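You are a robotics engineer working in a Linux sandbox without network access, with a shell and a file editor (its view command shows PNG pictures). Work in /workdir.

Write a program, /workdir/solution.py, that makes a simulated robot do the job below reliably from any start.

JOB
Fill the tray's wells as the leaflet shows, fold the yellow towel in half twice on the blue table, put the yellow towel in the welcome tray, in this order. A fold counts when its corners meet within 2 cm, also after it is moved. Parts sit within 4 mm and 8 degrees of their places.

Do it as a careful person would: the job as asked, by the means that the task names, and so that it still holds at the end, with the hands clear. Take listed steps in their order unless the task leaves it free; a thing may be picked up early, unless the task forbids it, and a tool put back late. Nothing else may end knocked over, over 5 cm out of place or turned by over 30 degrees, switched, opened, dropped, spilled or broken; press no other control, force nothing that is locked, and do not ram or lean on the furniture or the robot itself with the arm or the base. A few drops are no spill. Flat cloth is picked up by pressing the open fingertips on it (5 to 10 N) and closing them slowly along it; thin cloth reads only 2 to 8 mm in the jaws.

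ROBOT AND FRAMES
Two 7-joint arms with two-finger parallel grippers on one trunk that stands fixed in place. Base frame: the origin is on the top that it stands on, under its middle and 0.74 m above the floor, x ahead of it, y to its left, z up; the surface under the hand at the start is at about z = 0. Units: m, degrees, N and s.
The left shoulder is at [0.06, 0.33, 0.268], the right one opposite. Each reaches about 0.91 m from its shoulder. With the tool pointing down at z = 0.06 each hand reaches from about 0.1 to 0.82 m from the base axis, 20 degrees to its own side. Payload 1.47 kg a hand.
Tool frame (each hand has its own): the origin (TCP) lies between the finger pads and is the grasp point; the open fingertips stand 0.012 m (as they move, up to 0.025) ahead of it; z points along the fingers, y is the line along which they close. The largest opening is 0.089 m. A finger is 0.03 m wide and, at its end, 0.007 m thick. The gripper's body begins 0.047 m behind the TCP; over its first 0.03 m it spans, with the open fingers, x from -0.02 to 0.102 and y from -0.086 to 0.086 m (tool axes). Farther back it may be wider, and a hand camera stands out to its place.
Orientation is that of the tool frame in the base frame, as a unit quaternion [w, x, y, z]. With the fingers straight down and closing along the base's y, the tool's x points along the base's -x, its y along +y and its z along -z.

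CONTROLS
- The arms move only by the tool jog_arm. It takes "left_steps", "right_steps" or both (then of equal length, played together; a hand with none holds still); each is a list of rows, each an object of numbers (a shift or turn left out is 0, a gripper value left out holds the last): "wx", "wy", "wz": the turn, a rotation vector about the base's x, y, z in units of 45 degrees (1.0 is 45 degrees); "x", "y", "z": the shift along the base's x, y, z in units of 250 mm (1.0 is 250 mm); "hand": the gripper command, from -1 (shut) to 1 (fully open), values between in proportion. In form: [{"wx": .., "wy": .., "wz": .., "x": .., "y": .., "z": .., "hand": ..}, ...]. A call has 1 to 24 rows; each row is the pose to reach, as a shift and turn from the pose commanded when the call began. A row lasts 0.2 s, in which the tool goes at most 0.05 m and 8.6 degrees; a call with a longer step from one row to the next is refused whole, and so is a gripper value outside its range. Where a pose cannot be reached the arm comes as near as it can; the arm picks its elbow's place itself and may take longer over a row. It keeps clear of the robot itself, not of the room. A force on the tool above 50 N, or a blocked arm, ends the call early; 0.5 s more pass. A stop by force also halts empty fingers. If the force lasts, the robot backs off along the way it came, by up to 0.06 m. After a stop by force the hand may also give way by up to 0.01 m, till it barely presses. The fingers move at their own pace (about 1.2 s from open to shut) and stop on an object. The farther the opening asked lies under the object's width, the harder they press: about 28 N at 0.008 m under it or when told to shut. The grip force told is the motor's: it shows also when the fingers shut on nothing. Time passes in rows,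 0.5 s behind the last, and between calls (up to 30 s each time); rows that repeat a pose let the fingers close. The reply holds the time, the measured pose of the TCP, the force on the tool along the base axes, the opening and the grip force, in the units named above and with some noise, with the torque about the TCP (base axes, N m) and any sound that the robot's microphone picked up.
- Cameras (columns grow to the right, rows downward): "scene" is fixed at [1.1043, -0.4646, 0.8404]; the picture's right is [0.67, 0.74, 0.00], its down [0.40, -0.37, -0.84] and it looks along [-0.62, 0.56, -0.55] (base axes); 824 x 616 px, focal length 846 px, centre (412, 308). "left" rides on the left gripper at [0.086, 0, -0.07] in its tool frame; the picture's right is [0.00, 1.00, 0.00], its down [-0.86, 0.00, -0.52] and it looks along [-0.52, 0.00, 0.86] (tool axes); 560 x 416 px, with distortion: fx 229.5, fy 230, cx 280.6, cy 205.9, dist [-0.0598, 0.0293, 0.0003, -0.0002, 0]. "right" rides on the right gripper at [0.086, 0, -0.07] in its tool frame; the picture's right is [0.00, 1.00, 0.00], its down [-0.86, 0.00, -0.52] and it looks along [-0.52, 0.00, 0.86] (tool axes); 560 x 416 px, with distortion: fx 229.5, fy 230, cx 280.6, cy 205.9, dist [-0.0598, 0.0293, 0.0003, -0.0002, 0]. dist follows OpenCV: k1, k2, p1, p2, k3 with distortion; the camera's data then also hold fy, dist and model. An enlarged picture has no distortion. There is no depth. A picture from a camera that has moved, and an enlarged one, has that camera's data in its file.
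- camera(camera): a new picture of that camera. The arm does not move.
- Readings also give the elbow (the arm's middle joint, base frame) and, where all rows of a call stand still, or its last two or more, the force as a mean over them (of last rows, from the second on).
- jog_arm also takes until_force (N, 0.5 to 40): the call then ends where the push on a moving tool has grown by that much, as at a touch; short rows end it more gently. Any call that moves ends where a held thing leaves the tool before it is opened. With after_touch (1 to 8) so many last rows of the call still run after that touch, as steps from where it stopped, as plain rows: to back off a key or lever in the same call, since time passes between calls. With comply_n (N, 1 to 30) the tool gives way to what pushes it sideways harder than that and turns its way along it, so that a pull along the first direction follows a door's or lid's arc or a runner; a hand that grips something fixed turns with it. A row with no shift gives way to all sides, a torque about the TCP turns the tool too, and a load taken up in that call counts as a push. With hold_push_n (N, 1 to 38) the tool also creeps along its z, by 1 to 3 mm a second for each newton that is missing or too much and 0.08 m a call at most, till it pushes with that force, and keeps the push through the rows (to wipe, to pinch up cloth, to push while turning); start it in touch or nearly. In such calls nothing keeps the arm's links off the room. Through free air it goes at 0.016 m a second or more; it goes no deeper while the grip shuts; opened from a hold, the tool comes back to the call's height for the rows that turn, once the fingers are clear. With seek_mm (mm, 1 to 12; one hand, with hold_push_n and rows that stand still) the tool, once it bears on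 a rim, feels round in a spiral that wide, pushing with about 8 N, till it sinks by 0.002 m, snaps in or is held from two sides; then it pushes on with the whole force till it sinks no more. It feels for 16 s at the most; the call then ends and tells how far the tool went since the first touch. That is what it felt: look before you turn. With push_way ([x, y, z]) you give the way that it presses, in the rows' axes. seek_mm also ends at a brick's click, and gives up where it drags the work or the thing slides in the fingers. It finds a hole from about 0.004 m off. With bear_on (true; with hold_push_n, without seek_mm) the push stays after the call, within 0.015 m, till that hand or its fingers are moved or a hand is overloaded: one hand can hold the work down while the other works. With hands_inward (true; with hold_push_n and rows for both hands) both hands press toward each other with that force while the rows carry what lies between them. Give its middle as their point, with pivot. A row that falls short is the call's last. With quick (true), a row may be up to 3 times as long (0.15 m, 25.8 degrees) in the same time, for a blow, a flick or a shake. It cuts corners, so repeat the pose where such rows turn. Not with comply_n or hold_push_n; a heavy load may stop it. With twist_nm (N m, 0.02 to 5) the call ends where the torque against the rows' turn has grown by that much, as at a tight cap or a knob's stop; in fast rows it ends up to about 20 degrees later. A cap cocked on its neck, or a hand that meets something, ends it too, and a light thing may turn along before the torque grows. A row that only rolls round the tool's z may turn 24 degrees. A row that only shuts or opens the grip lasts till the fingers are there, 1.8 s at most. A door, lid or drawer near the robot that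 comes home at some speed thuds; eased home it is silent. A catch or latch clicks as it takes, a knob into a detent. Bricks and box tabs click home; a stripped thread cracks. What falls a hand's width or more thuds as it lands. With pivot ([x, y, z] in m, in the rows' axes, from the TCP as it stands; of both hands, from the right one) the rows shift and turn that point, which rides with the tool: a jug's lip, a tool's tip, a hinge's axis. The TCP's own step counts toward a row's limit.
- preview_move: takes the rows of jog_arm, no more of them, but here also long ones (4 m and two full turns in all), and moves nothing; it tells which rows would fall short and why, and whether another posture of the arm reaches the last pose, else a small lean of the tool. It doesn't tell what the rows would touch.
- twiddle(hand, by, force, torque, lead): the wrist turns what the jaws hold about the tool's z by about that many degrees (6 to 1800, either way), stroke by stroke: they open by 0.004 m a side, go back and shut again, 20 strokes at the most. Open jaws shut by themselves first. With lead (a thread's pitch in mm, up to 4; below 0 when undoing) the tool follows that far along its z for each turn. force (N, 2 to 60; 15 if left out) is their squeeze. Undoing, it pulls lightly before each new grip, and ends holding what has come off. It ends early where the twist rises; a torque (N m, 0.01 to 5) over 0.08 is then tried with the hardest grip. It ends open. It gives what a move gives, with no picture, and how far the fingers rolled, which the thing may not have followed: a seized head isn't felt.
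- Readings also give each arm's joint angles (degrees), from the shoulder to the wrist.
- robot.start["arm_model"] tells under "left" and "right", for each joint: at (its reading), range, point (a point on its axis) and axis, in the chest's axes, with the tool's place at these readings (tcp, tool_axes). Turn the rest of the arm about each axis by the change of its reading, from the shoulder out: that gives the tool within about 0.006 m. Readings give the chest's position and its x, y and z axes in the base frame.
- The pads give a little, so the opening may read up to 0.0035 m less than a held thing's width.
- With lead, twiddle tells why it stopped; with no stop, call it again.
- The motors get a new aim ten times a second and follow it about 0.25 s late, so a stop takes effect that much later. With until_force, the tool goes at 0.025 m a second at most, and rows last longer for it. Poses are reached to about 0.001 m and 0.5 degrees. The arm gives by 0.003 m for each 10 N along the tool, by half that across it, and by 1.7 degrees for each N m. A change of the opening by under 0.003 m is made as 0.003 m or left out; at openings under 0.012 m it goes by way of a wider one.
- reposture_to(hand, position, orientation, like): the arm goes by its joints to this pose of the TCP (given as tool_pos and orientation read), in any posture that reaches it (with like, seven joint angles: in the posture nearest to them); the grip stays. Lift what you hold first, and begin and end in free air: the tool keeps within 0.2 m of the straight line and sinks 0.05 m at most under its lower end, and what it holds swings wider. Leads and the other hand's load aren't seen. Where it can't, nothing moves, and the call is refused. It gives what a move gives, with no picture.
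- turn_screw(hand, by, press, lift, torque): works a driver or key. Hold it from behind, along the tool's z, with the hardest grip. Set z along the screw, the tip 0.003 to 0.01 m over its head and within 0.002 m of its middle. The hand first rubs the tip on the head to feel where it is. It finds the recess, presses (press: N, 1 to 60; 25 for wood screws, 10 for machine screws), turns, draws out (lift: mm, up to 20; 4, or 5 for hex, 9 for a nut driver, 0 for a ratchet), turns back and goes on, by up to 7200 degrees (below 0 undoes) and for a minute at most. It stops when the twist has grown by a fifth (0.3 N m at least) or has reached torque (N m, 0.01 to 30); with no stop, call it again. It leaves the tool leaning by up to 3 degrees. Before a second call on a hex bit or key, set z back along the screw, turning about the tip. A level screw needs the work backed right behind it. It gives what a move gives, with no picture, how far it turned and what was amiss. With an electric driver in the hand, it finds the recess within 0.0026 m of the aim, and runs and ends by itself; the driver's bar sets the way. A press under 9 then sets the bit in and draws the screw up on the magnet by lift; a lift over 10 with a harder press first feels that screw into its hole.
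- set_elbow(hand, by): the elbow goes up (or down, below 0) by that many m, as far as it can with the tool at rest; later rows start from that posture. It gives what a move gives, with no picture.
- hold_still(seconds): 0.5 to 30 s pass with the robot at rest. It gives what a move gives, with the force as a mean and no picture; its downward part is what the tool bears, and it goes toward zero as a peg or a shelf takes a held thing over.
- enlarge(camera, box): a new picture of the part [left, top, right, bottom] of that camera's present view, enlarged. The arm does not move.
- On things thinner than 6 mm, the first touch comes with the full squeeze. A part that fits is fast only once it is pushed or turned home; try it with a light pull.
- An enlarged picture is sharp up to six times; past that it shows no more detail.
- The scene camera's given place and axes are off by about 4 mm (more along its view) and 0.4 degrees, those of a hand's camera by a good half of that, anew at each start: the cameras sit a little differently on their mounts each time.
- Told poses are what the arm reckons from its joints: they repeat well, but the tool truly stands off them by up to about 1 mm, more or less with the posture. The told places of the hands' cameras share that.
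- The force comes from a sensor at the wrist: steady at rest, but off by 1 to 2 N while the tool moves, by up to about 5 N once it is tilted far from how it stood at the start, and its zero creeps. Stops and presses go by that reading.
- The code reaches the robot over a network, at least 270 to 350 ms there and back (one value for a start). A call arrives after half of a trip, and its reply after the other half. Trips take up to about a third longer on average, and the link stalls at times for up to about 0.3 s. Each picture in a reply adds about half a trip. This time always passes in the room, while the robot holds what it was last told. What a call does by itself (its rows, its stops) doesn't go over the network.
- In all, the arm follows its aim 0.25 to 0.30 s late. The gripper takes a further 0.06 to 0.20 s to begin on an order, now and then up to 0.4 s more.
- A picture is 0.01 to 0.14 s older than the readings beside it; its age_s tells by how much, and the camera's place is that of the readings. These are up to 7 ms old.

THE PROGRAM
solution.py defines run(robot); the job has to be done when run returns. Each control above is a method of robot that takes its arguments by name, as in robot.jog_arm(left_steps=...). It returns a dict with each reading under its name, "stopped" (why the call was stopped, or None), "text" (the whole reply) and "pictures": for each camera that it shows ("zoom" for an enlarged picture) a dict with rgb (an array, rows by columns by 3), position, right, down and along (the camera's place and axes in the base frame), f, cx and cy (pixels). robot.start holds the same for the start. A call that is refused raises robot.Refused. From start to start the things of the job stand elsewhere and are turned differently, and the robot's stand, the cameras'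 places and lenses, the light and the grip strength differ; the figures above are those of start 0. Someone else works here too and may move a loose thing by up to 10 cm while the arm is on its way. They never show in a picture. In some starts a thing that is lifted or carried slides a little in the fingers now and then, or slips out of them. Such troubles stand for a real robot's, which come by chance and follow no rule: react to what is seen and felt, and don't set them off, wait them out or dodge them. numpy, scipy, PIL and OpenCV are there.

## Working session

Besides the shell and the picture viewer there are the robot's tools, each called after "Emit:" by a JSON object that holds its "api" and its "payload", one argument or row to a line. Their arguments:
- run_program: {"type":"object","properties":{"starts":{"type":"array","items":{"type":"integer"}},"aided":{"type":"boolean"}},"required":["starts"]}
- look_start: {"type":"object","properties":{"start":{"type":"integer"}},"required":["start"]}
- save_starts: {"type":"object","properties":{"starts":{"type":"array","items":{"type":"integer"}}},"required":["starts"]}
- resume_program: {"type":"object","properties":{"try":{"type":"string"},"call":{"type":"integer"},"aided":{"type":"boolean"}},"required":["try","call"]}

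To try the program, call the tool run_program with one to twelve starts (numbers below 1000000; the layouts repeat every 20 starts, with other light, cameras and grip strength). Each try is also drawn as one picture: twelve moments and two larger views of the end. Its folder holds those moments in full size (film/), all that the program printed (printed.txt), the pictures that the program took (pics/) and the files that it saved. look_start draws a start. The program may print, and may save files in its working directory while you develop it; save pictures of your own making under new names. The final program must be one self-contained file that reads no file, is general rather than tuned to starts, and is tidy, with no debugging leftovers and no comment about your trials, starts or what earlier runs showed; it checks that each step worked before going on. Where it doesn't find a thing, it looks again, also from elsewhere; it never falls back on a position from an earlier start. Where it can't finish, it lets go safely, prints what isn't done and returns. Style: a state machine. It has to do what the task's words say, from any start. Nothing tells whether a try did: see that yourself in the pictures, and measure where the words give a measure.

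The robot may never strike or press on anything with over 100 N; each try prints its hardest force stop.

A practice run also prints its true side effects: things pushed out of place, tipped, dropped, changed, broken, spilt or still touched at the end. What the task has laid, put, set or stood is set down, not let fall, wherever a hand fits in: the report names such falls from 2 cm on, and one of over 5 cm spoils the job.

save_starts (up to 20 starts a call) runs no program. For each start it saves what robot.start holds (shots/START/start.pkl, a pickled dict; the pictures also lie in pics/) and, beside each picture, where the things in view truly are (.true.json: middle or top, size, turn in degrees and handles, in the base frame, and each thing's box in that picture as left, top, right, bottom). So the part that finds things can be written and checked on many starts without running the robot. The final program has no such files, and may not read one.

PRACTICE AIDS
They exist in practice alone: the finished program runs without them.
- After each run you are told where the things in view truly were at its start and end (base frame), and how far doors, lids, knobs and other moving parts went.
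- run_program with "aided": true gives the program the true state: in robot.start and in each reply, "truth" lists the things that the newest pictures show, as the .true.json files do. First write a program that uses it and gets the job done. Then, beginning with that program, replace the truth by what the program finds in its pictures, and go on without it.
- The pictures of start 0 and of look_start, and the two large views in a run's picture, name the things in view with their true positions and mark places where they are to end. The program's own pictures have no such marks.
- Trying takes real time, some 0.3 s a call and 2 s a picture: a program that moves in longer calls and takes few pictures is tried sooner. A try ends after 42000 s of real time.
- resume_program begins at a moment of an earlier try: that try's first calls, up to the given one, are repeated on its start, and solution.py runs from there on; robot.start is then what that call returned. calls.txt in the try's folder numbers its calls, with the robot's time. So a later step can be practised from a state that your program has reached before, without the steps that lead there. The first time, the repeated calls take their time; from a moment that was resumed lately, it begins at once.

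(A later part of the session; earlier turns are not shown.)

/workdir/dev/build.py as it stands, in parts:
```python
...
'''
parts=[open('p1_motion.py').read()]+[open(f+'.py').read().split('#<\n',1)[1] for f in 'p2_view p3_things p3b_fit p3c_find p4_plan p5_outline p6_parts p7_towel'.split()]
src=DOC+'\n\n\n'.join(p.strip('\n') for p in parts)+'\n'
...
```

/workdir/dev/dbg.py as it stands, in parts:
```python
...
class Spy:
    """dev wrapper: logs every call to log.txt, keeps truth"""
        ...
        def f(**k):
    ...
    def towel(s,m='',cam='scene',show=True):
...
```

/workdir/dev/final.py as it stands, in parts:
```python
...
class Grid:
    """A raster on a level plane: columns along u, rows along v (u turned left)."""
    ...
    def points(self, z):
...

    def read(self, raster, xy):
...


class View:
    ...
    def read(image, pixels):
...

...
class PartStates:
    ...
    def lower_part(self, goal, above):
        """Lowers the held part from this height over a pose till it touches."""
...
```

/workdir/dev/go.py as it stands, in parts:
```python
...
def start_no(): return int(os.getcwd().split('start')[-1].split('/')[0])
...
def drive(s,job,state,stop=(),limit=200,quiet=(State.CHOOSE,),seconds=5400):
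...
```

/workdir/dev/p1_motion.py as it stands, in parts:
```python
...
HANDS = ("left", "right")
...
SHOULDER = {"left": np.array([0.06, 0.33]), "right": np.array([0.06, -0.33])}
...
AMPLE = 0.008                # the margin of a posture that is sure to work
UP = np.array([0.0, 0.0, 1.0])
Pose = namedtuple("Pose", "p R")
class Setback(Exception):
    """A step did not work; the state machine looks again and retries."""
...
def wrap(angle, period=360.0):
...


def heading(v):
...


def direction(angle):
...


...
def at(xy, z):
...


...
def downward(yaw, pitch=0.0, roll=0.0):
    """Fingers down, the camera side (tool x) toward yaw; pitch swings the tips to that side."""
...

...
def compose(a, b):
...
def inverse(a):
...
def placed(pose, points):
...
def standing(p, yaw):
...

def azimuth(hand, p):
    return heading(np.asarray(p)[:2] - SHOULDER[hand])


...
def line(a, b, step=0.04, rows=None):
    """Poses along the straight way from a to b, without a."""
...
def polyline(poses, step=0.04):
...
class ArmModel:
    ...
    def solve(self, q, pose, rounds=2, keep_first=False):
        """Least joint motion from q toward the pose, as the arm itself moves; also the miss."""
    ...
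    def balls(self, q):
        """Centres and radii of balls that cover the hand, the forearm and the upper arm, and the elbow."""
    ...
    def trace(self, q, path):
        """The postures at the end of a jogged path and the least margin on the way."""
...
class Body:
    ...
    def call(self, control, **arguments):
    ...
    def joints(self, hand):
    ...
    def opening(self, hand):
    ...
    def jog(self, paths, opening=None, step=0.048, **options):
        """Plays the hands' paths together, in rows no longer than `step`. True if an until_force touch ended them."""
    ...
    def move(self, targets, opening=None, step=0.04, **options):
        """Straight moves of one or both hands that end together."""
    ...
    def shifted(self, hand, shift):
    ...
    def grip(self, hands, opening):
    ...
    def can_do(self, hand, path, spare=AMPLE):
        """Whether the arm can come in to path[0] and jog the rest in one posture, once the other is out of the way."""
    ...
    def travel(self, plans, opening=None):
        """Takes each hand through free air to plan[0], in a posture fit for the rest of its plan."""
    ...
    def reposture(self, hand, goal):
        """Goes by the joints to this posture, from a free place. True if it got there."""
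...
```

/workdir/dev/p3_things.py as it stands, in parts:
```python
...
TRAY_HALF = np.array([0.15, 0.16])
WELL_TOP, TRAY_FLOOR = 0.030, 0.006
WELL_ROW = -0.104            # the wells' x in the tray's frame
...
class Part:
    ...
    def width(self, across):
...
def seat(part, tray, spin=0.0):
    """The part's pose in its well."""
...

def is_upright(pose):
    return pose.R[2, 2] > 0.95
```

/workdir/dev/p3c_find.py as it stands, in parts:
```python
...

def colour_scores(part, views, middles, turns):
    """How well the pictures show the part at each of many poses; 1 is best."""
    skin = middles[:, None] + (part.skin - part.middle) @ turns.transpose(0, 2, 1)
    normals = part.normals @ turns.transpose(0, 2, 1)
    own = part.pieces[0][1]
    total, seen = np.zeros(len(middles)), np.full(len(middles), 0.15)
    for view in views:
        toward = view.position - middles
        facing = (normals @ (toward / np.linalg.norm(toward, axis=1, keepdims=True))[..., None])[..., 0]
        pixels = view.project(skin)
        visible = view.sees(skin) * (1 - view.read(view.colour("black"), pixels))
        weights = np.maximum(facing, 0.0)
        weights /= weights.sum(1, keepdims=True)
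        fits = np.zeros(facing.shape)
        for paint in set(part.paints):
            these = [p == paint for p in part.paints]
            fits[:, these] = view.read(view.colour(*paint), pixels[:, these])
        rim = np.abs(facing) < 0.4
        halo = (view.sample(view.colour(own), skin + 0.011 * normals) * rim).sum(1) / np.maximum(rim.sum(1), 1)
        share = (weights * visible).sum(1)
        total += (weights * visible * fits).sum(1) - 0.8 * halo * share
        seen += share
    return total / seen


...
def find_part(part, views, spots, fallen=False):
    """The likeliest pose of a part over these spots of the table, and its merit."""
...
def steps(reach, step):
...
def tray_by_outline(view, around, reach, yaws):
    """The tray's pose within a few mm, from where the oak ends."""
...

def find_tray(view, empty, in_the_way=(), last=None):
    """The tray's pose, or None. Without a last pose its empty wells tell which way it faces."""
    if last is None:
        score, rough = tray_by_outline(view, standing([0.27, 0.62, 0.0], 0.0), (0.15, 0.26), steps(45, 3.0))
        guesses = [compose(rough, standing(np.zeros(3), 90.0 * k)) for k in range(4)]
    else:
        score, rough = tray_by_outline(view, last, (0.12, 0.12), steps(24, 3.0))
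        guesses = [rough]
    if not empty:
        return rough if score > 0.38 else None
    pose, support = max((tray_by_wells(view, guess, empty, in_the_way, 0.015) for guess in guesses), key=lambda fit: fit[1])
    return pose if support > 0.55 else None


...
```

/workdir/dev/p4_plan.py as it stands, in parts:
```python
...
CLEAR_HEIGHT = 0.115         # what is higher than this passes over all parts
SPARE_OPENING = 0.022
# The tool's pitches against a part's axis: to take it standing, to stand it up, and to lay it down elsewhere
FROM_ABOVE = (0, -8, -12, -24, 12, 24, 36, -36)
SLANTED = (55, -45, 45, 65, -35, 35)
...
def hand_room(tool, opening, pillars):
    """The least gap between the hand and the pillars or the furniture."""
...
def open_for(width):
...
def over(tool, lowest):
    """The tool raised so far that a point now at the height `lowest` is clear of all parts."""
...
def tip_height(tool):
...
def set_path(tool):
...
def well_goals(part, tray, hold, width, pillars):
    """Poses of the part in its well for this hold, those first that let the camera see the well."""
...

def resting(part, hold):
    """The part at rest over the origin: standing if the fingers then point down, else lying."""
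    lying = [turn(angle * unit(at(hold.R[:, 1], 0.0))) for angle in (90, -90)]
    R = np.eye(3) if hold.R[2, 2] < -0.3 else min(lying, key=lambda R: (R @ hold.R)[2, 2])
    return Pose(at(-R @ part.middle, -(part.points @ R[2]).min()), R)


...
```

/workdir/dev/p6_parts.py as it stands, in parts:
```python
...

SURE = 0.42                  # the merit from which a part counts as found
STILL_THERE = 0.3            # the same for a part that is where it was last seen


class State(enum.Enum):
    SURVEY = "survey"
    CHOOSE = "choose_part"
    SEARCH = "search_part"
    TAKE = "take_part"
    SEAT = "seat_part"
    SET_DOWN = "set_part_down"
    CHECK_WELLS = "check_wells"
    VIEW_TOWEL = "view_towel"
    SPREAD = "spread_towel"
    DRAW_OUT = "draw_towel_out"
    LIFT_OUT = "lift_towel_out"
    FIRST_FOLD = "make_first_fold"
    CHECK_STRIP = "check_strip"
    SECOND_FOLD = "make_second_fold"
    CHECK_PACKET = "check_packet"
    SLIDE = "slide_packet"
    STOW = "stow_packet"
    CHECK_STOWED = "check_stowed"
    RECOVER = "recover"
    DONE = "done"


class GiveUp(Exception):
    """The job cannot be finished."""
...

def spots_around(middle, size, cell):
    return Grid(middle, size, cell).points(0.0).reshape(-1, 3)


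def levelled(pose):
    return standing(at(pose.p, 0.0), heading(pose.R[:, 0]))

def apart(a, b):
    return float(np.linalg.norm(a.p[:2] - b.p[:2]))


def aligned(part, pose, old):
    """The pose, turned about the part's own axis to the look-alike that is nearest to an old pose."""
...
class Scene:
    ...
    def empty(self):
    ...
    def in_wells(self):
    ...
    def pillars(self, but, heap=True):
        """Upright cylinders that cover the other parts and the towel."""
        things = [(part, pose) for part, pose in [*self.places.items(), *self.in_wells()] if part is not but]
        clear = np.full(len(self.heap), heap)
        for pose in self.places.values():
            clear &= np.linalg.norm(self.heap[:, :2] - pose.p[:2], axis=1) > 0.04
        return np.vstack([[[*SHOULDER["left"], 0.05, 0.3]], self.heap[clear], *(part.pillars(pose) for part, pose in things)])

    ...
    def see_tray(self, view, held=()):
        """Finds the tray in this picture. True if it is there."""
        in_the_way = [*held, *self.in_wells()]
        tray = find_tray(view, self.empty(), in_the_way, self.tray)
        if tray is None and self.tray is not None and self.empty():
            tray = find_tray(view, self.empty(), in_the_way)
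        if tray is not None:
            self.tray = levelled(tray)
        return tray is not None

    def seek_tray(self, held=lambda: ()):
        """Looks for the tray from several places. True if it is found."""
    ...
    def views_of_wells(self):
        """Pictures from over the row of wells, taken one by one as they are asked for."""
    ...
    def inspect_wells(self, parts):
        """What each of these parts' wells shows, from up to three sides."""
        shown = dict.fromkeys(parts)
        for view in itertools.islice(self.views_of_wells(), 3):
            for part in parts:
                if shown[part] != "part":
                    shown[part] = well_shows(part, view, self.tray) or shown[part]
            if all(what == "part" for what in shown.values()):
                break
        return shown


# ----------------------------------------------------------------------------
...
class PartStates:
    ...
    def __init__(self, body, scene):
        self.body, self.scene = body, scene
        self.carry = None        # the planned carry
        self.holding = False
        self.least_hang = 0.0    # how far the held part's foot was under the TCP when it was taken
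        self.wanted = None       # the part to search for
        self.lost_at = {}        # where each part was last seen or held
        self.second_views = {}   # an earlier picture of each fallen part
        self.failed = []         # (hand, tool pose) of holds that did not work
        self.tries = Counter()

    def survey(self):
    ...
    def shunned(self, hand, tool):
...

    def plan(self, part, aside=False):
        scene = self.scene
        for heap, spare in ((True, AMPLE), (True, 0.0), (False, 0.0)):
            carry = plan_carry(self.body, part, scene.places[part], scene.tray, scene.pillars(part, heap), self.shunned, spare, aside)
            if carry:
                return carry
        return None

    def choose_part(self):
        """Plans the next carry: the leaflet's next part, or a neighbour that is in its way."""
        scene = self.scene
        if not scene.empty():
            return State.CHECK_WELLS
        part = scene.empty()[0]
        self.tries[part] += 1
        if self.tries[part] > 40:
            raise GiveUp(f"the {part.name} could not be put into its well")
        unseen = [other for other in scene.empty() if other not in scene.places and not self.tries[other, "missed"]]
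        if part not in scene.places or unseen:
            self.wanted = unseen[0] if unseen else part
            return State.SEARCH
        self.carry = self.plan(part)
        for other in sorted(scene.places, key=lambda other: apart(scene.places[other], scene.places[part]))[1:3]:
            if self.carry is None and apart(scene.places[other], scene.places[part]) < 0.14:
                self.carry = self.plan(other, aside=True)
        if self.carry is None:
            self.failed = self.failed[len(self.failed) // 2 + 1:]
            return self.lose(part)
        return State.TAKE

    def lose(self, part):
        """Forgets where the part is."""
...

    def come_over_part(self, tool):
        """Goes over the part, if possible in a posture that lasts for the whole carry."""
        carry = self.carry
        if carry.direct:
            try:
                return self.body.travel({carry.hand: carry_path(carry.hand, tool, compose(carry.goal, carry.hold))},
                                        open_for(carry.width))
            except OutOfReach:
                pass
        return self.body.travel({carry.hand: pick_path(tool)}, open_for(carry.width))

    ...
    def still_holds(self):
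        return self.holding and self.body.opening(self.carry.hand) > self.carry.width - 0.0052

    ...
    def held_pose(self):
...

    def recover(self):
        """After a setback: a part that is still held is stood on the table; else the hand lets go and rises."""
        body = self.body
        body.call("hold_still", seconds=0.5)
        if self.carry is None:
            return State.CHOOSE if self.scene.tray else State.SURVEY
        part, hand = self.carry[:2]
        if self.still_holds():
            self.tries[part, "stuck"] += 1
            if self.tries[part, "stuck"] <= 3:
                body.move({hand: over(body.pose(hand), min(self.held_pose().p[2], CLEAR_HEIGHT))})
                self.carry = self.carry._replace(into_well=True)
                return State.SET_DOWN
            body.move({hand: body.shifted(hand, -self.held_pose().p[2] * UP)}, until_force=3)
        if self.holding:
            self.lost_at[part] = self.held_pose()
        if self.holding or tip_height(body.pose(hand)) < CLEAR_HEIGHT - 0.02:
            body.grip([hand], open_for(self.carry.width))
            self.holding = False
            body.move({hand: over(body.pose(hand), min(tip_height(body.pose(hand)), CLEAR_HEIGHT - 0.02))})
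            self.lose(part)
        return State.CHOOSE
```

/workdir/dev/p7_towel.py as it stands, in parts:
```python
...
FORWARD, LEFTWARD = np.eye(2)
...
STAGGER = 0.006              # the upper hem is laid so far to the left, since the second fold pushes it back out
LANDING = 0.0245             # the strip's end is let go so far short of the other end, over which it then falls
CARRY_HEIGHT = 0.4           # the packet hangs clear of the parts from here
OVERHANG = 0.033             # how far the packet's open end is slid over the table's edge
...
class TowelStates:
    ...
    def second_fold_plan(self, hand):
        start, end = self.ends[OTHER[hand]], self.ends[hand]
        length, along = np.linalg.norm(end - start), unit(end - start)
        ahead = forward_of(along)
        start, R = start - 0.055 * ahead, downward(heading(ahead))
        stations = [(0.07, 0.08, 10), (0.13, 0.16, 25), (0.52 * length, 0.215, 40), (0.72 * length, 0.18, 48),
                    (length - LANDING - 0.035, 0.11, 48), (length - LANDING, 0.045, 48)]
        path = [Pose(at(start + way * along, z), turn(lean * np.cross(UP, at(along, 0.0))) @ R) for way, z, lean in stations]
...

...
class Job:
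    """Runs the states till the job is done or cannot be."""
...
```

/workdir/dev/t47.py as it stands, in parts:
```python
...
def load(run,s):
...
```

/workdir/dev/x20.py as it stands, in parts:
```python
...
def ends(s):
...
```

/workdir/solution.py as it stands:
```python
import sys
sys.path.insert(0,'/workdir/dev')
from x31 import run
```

```bash
cd /workdir/dev; python3 - <<'EOF'
s=open('p3c_find.py').read()
old=s[s.index("def find_tray("):s.index("    if not empty:\n        return rough")]
s=s.replace(old,'''def find_tray(view, empty, in_the_way=(), last=None, anywhere=False):
    """The tray's pose, or None. Without a last pose its empty wells tell which way it faces."""
    if last is None or anywhere:
        middle = Pose(np.array([0.27, 0.62, 0.0]), last.R if last else np.eye(3))
        score, rough = tray_by_outline(view, middle, (0.15, 0.26), steps(45, 3.0))
    else:
        score, rough = tray_by_outline(view, last, (0.12, 0.12), steps(24, 3.0))
    guesses = [compose(rough, standing(np.zeros(3), 90.0 * k)) for k in range(1 if last else 4)]
''')
s+='''

def is_astray(part, views, tray):
    """Whether the pictures show the part leaning or lying at its well, or standing beside it."""
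    well = seat(part, tray)
    pose, merit = find_part(part, views, spots_around(well.p, (0.16, 0.16), 0.008), fallen=True)
    return merit > SURE and (not is_upright(pose) or apart(pose, well) > 0.012)
'''
s=s.replace('''def colour_scores(''','''SURE = 0.42                  # the merit from which a part counts as found
STILL_THERE = 0.3            # the same for a part that is where it was last seen


def spots_around(middle, size, cell):
    return Grid(middle, size, cell).points(0.0).reshape(-1, 3)


def colour_scores(''',1)
open('p3c_find.py','w').write(s)

s=open('p1_motion.py').read()
s=s.replace('''def azimuth(hand, p):''','''def apart(a, b):
    return float(np.linalg.norm(a.p[:2] - b.p[:2]))


def azimuth(hand, p):''')
open('p1_motion.py','w').write(s)

s=open('p3_things.py').read()
s=s.replace('''def is_upright(pose):''','''def tray_pillars(tray):
    """Upright cylinders that cover the tray's rim and the block with the wells."""
    rim = [way for t in np.linspace(-1.0, 1.0, 31) for way in ([1, t], [-1, t], [t, 1], [t, -1])] * (TRAY_HALF - 0.004)
    shapes = [[x, y, 0.005, RIM_TOP] for x, y in rim] + [[WELL_ROW, y, 0.04, WELL_TOP] for y in np.linspace(-0.12, 0.12, 13)]
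    return np.array([[*placed(tray, [x, y, 0.0])[:2], radius, top] for x, y, radius, top in shapes])


def is_upright(pose):''')
s=s.replace("WELL_TOP, TRAY_FLOOR = 0.030, 0.006","RIM_TOP, WELL_TOP, TRAY_FLOOR = 0.034, 0.030, 0.006")
open('p3_things.py','w').write(s)

s=open('p4_plan.py').read()
s=s.replace('''def resting(part, hold):''','''def well_in_reach(body, part, tray, pillars, shunned, spare):
    """Whether the left hand can set the part into its well with any hold."""
    some_holds = [Pose(part.grip_height * UP, downward(spin, pitch)) for pitch in FROM_ABOVE for spin in (90.0, 0.0)]
    tools = (compose(goal, hold) for hold in some_holds for goal in well_goals(part, tray, hold, part.width(hold.R[:, 1]), pillars))
    return any(not shunned("left", tool) and body.can_do("left", set_path(tool), spare) for tool in tools)


def tray_pushes(part, tray):
    """Paths on which the open fingers push the tray by its rim, from inside, so that this well leaves the arm's base."""
    outward = inverse(tray).R @ at(seat(part, tray).p[:2] - SHOULDER["left"], 0.0)
    way = np.array(max([1.0, 0.0], [0.0, 1.0], [0.0, -1.0], key=lambda way: outward[:2] @ way))
    for forward, facing in itertools.product((0.0, 0.02, 0.04), (0.0, 180.0)):
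        inside = way * (TRAY_HALF - 0.035) + [forward * abs(way[1]), 0.0]
        stations = [(0.0, 0.14), (0.0, 0.03), (0.012 + TRAY_SHIFT, 0.03), (TRAY_SHIFT, 0.03), (TRAY_SHIFT, 0.14)]
        yield [compose(tray, Pose(at(inside + by * way, z), downward(heading(way) + facing))) for by, z in stations]


def resting(part, hold):''')
s=s.replace('''SPARE_OPENING = 0.022
''','''SPARE_OPENING = 0.022
TRAY_SHIFT = 0.032           # how far the tray is pushed if a well lies too near the arm's base
''')
open('p4_plan.py','w').write(s)

s=open('p6_parts.py').read()
s=s.replace('''SURE = 0.42                  # the merit from which a part counts as found
STILL_THERE = 0.3            # the same for a part that is where it was last seen


''','')
s=s.replace('''def spots_around(middle, size, cell):
    return Grid(middle, size, cell).points(0.0).reshape(-1, 3)


''','')
s=s.replace('''def apart(a, b):
    return float(np.linalg.norm(a.p[:2] - b.p[:2]))


''','')
s=s.replace('''    TAKE = "take_part"
''','''    SHIFT_TRAY = "shift_tray"
    TAKE = "take_part"
''')
s=s.replace("tray = find_tray(view, self.empty(), in_the_way)\n","tray = find_tray(view, self.empty(), in_the_way, self.tray, anywhere=True)\n")
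s=s.replace('''        """Upright cylinders that cover the other parts and the towel."""
        things = [(part, pose) for part, pose in [*self.places.items(), *self.in_wells()] if part is not but]
''','''        """Upright cylinders that cover the other parts and the towel and, for a fallen part, the tray."""
        things = [part.pillars(pose) for part, pose in [*self.places.items(), *self.in_wells()] if part is not but]
        if but in self.places and not is_upright(self.places[but]):
            things.append(tray_pillars(self.tray))
''')
s=s.replace("self.heap[clear], *(part.pillars(pose) for part, pose in things)])","self.heap[clear], *things])")
s=s.replace('''        shown = dict.fromkeys(parts)
        for view in itertools.islice(self.views_of_wells(), 3):
            for part in parts:''','''        shown, views = dict.fromkeys(parts), []
        for view in itertools.islice(self.views_of_wells(), 3):
            views.append(view)
            for part in parts:''')
s=s.replace('''                break
        return shown
''','''                break
        return {part: "nothing" if what is None and views and is_astray(part, views, self.tray) else what
                for part, what in shown.items()}
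''')
s=s.replace('''    def plan(self, part, aside=False):
        scene = self.scene
        for heap, spare in ((True, AMPLE), (True, 0.0), (False, 0.0)):
''','''    def well_in_reach(self, part, spare):
        return well_in_reach(self.body, part, self.scene.tray, self.scene.pillars(part, False), self.shunned, spare)

    def plan(self, part, aside=False, most_spare=AMPLE):
        scene = self.scene
        for heap, spare in ((True, most_spare), (True, 0.0), (False, 0.0)):
''')
s=s.replace('''        self.carry = self.plan(part)
        for other''','''        spare = AMPLE
        if is_upright(scene.places[part]) and not self.well_in_reach(part, spare):
            if self.tries["push"] < 3 and not self.tray_shifted:
                return State.SHIFT_TRAY
            spare = 0.0
            if not self.well_in_reach(part, spare):
                self.failed = []
        self.carry = self.plan(part, most_spare=spare)
        for other''')
s=s.replace('''    def come_over_part(self, tool):''','''    def shift_tray(self):
        """Pushes the tray a little away from the arm's base, where the hand cannot come down over the next well."""
        body, scene = self.body, self.scene
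        self.tries["push"] += 1
        if not scene.seek_tray():
            raise GiveUp("the tray was not found again")
        before = scene.tray
        for stations in tray_pushes(scene.empty()[0], before):
            path = stations[:1] + polyline(stations)
            if min(hand_room(tool, 0.08, scene.pillars(None, False)) for tool in path) > 0.004 and body.can_do("left", path):
                body.travel({"left": path}, 0.08)
                if body.move({"left": stations[1]}, until_force=4):
                    raise Setback("the fingers met something over the tray")
                body.move({"left": stations[2]}, until_force=15)
                body.jog({"left": stations[3:]}, step=0.025)
                self.tray_shifted = not scene.seek_tray() or apart(scene.tray, before) > 0.01
                break
        return State.CHOOSE

    def come_over_part(self, tool):''')
s=s.replace('''        self.failed = []         # (hand, tool pose) of holds that did not work
''','''        self.failed = []         # (hand, tool pose) of holds that did not work
        self.tray_shifted = False
''')
s=s.replace("return self.holding and self.body.opening(self.carry.hand) > self.carry.width - 0.0052","return self.holding and -0.0052 < self.body.opening(self.carry.hand) - self.carry.width < 0.007")
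old=s[s.index("    def recover(self):"):]
s=s.replace(old,'''    def recover(self):
        """After a setback: a part that is still held is stood on the table; else the hand lets go and rises."""
        body = self.body
        body.call("hold_still", seconds=0.5)
        if self.still_holds():
            part, hand = self.carry[:2]
            self.tries[part, "stuck"] += 1
            if self.tries[part, "stuck"] <= 3:
                body.move({hand: over(body.pose(hand), min(self.held_pose().p[2], CLEAR_HEIGHT))})
                self.carry = self.carry._replace(into_well=True)
                return State.SET_DOWN
            body.move({hand: body.shifted(hand, -self.held_pose().p[2] * UP)}, until_force=3)
        low = [hand for hand in HANDS if tip_height(body.pose(hand)) < CLEAR_HEIGHT - 0.02]
        if self.holding or self.carry and self.carry.hand in low:
            if self.holding:
                self.lost_at[self.carry.part] = self.held_pose()
            body.grip([self.carry.hand], open_for(self.carry.width))
            self.holding = False
            self.lose(self.carry.part)
        for hand in low:
            body.move({hand: over(body.pose(hand), tip_height(body.pose(hand)))})
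        return State.CHOOSE if self.scene.tray else State.SURVEY
''')
s=s.replace('''        self.tries["push"] += 1
''','''        self.tries["push"] += 1
        self.carry = None
''')
open('p6_parts.py','w').write(s)
EOF
python3 build.py; python3 t66.py 057_start43 057_start44 057_start51 057_start54 057_start49 057_start53 057_start47
```

```text
lines 2818 unused [] longest 136
dups set()
```

View /workdir/view/a.jpg

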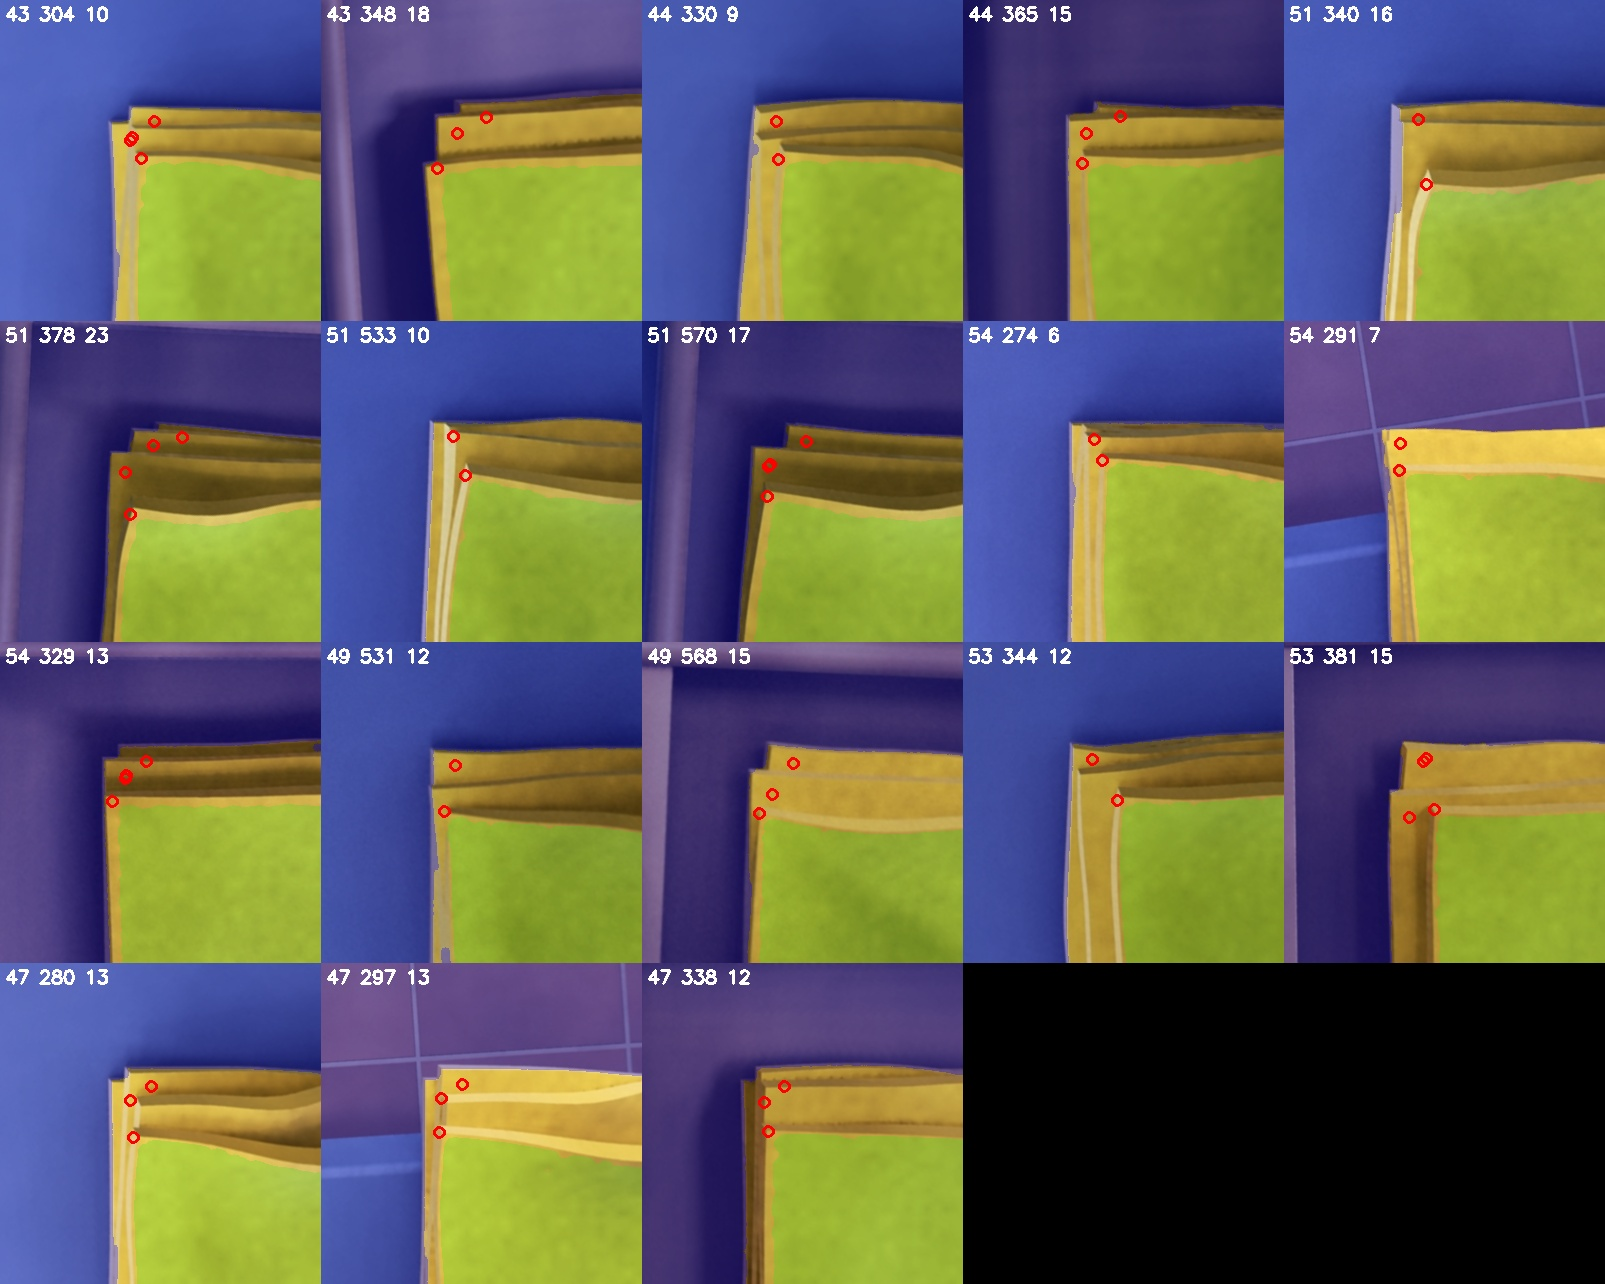

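```bash
cd /workdir; for d in runs/05[3-7]_start4[01]/ runs/056_start39 runs/057_start44; do echo $d $(grep -h "^LANDING\|^STAGGER" $d/solution.py | cut -c1-20); done; ls -la dev/bak | head -40; grep -h "^LANDING\|^STAGGER" dev/bak/*.py | cut -c1-20; grep -H "SPREAD [0-9]" runs/04[6-9]*/printed.txt runs/05*/printed.txt | cut -c6-120; cd dev; python3 t66.py 056_start
```

```text
runs/056_start40/ STAGGER = 0.003 LANDING = 0.0215
runs/056_start41/ STAGGER = 0.003 LANDING = 0.0215
runs/056_start39 STAGGER = 0.003 LANDING = 0.0215
runs/057_start44 STAGGER = 0.006 LANDING = 0.0245
total 544
drwxr-xr-x 2 agent agent   4096 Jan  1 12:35 .
drwxr-xr-x 4 agent agent   4096 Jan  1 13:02 ..
-rw-r--r-- 1 agent agent  22290 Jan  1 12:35 p1_motion.py
-rw-r--r-- 1 agent agent  22011 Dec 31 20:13 p1_motion_d.py
-rw-r--r-- 1 agent agent   7082 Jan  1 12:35 p2_view.py
-rw-r--r-- 1 agent agent   4629 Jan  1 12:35 p3_things.py
-rw-r--r-- 1 agent agent   7753 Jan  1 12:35 p3b_fit.py
-rw-r--r-- 1 agent agent  10844 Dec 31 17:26 p3c_c.py
-rw-r--r-- 1 agent agent  10845 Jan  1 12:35 p3c_find.py
-rw-r--r-- 1 agent agent   6917 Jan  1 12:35 p4_plan.py
-rw-r--r-- 1 agent agent   8819 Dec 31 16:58 p5_b.py
-rw-r--r-- 1 agent agent  12446 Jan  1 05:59 p5_c.py
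-rw-r--r-- 1 agent agent  14917 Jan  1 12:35 p5_outline.py
-rw-r--r-- 1 agent agent  10990 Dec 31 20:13 p5_outline_d.py
-rw-r--r-- 1 agent agent  24405 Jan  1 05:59 p6_c.py
-rw-r--r-- 1 agent agent  25250 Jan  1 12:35 p6_parts.py
-rw-r--r-- 1 agent agent  24076 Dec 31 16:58 p7_b.py
-rw-r--r-- 1 agent agent  32042 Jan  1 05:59 p7_c.py
-rw-r--r-- 1 agent agent  36112 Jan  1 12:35 p7_towel.py
-rw-r--r-- 1 agent agent  29530 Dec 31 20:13 p7_towel_d.py
-rw-r--r-- 1 agent agent  30310 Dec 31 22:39 p7_towel_e.py
-rw-r--r-- 1 agent agent  31640 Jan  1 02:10 p7_towel_f.py
-rw-r--r-- 1 agent agent 137871 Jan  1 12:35 solution_057.py
STAGGER = 0.006     
LANDING = 0.0245    
STAGGER = 0.006     
LANDING = 0.0245    
047_start27/printed.txt:267 CPAC SPREAD 11 0,0,3 -2,5,9 3,1,12 -3,-6,31 >SLID
047_start31/printed.txt:283 CPAC SPREAD 9 0,0,3 -3,9,8 -5,5,14 -5,1,26 >SLID
047_start33/printed.txt:242 CPAC SPREAD 14 0,0,4 -2,5,9 -4,0,15 -2,-9,29 >SLID
047_start34/printed.txt:277 CPAC SPREAD 20 0,0,3 -4,7,7 3,-12,15 -3,-9,22 >SLID
047_start36/printed.txt:266 CPAC SPREAD 9 0,0,4 -3,9,9 -7,3,15 -8,1,23 >SLID
047_start37/printed.txt:235 CPAC SPREAD 9 0,0,3 -3,8,10 -2,6,16 -4,-1,21 >SLID
```

View /workdir/view/a.jpg

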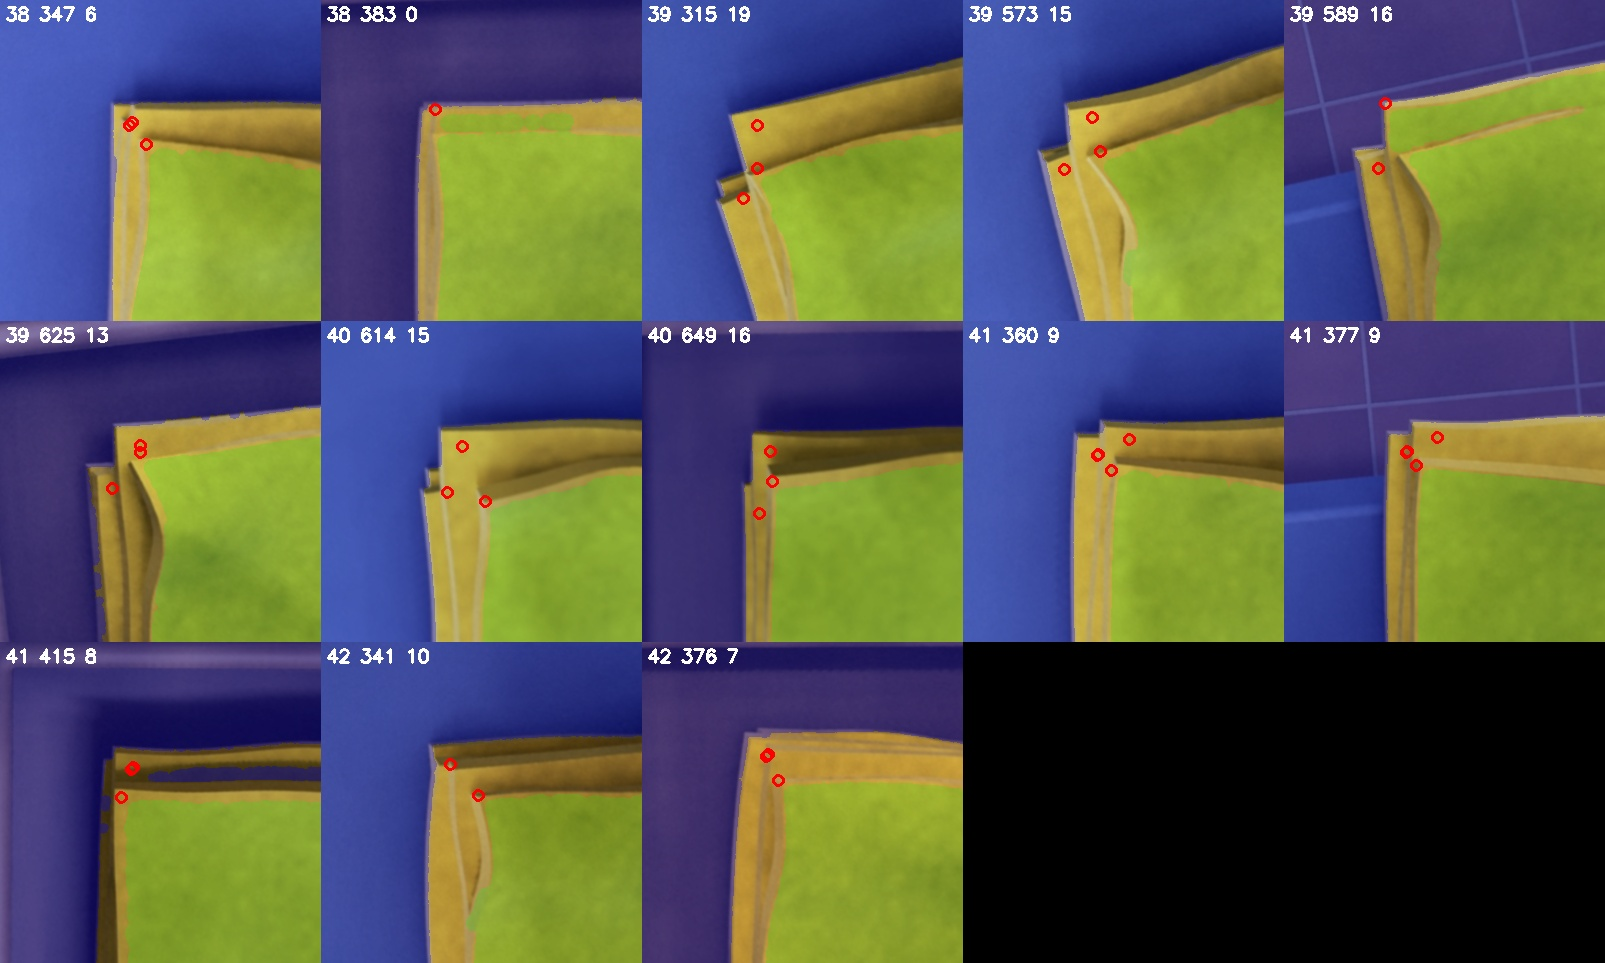

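```bash
cd /workdir/dev; python3 - <<'EOF'
s=open('p7_towel.py').read()
s=s.replace('''LANDING = 0.0245             # the strip's end is let go so far short of the other end, over which it then falls
''','''LANDING = 0.0205             # the strip's end is let go so far short of the other end, over which it then falls
SHEAR = 0.003                # and so far behind it, since the way into the tray shifts the upper layers toward the hems
''')
s=s.replace("start, end = self.ends[OTHER[hand]], self.ends[hand]\n","start, end = self.ends[OTHER[hand]], self.ends[hand] - SHEAR * FORWARD\n")
open('p7_towel.py','w').write(s)
EOF
cat > x32.py <<'EOF'
from go import *
def run(robot):
    s=Spy(robot); st=pickle.load(open('/workdir/shots/48/start.pkl','rb')); job=Job(s,st); b=job.body; sc=job.scene; P=job.parts
    sc.tray=standing([0.258,0.596,0],15.0); sc.seated=PARTS[:3]; sc.places[PARTS[4]]=standing([0.377,-0.098,0],-101.0)
    sc.heap=np.array([[0.29,0.237,0.1,0.07]])
    tool=b.pose('left'); held=standing(at(tool.p,tool.p[2]-0.06),0.0)
    P.carry=Carry(PARTS[3],'left',compose(inverse(held),tool),0.0262,Pose(at(tool.p,0.006),held.R),True,True); P.holding=True; P.least_hang=0.06
    try: P.lower_part(P.carry.goal,0.036)
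    except Setback as e: print('setback',e,b.joints('left'),b.pose('left').p)
    drive(s,job,State.RECOVER,stop=(State.VIEW_TOWEL,),seconds=1500)
EOF
cd /workdir; printf "import sys\nsys.path.insert(0,'/workdir/dev')\nfrom x32 import run\n" > solution.py
```

```text
(no output)
```

Emit:
{"api": "save_starts", "payload": {
  "starts": [48,52]
}}

```text
shots/48: start.pkl, pics/000_scene.true.json, pics/000_right.true.json, pics/000_left.true.json
shots/52: start.pkl, pics/000_scene.true.json, pics/000_right.true.json, pics/000_left.true.json
```

Emit:
{"api": "resume_program", "payload": {
  "try": "057_start48",
  "call": 88
}}

```text
start 48: the program ran to its end; ended at 320 s after 76 calls; force stops 0; side effects: none; picture: runs/062_start48/film.png
truly, at the start (base frame, m): oak welcome tray middle [0.257, 0.594, 0.017], turned 16.0 degrees; blue tooth tumbler middle [0.359, -0.006, 0.043], turned -116.0 degrees; little shampoo bottle middle [0.235, -0.139, 0.039], turned -123.0 degrees; little gel bottle middle [0.471, 0.075, 0.043], turned -102.0 degrees; little lotion bottle middle [0.066, 0.123, 0.046], turned 23.0 degrees; wrapped rose soap middle [0.377, -0.098, 0.031], turned -101.0 degrees; yellow towel middle [0.29, 0.237, 0.023], its own corners [[0.208, 0.178, 0.009], [0.306, 0.323, 0.003], [0.298, 0.262, 0.066], [0.364, 0.094, 0.003]], 26% lying open; blue table top [0.17, 0.3, 0.0], turned 90.0 degrees; welcome tray top [0.294, 0.604, 0.006], turned 16.0 degrees
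truly, at the end (base frame, m): oak welcome tray middle [0.289, 0.605, 0.017], turned 16.0 degrees; blue tooth tumbler middle [0.157, 0.687, 0.049], turned -143.0 degrees; little shampoo bottle middle [0.177, 0.622, 0.045], turned -125.0 degrees; little gel bottle middle [0.19, 0.572, 0.049], turned -139.0 degrees; little lotion bottle middle [0.204, 0.524, 0.052], turned -171.0 degrees; wrapped rose soap middle [0.22, 0.471, 0.037], turned 16.0 degrees; yellow towel middle [0.29, 0.237, 0.023], its own corners [[0.208, 0.178, 0.009], [0.306, 0.323, 0.003], [0.298, 0.262, 0.066], [0.364, 0.094, 0.003]], 26% lying open; blue table top [0.17, 0.3, 0.0], turned 90.0 degrees; welcome tray top [0.326, 0.615, 0.006], turned 16.0 degrees; welcome tray leaflet middle [-0.047, 0.688, 0.133], turned 90.0 degrees
setback stopped in row 1 (left hand): the arm was blocked (forearm on something outside) [ -87.7  -55.5   33.9  172.2   30.9   61.3 -156.3] [0.1705 0.5171 0.1221]
rec set tak:lotl sea shi tak:soal sea che
end VIEW_TOWEL call 76 t 320 real 388
```

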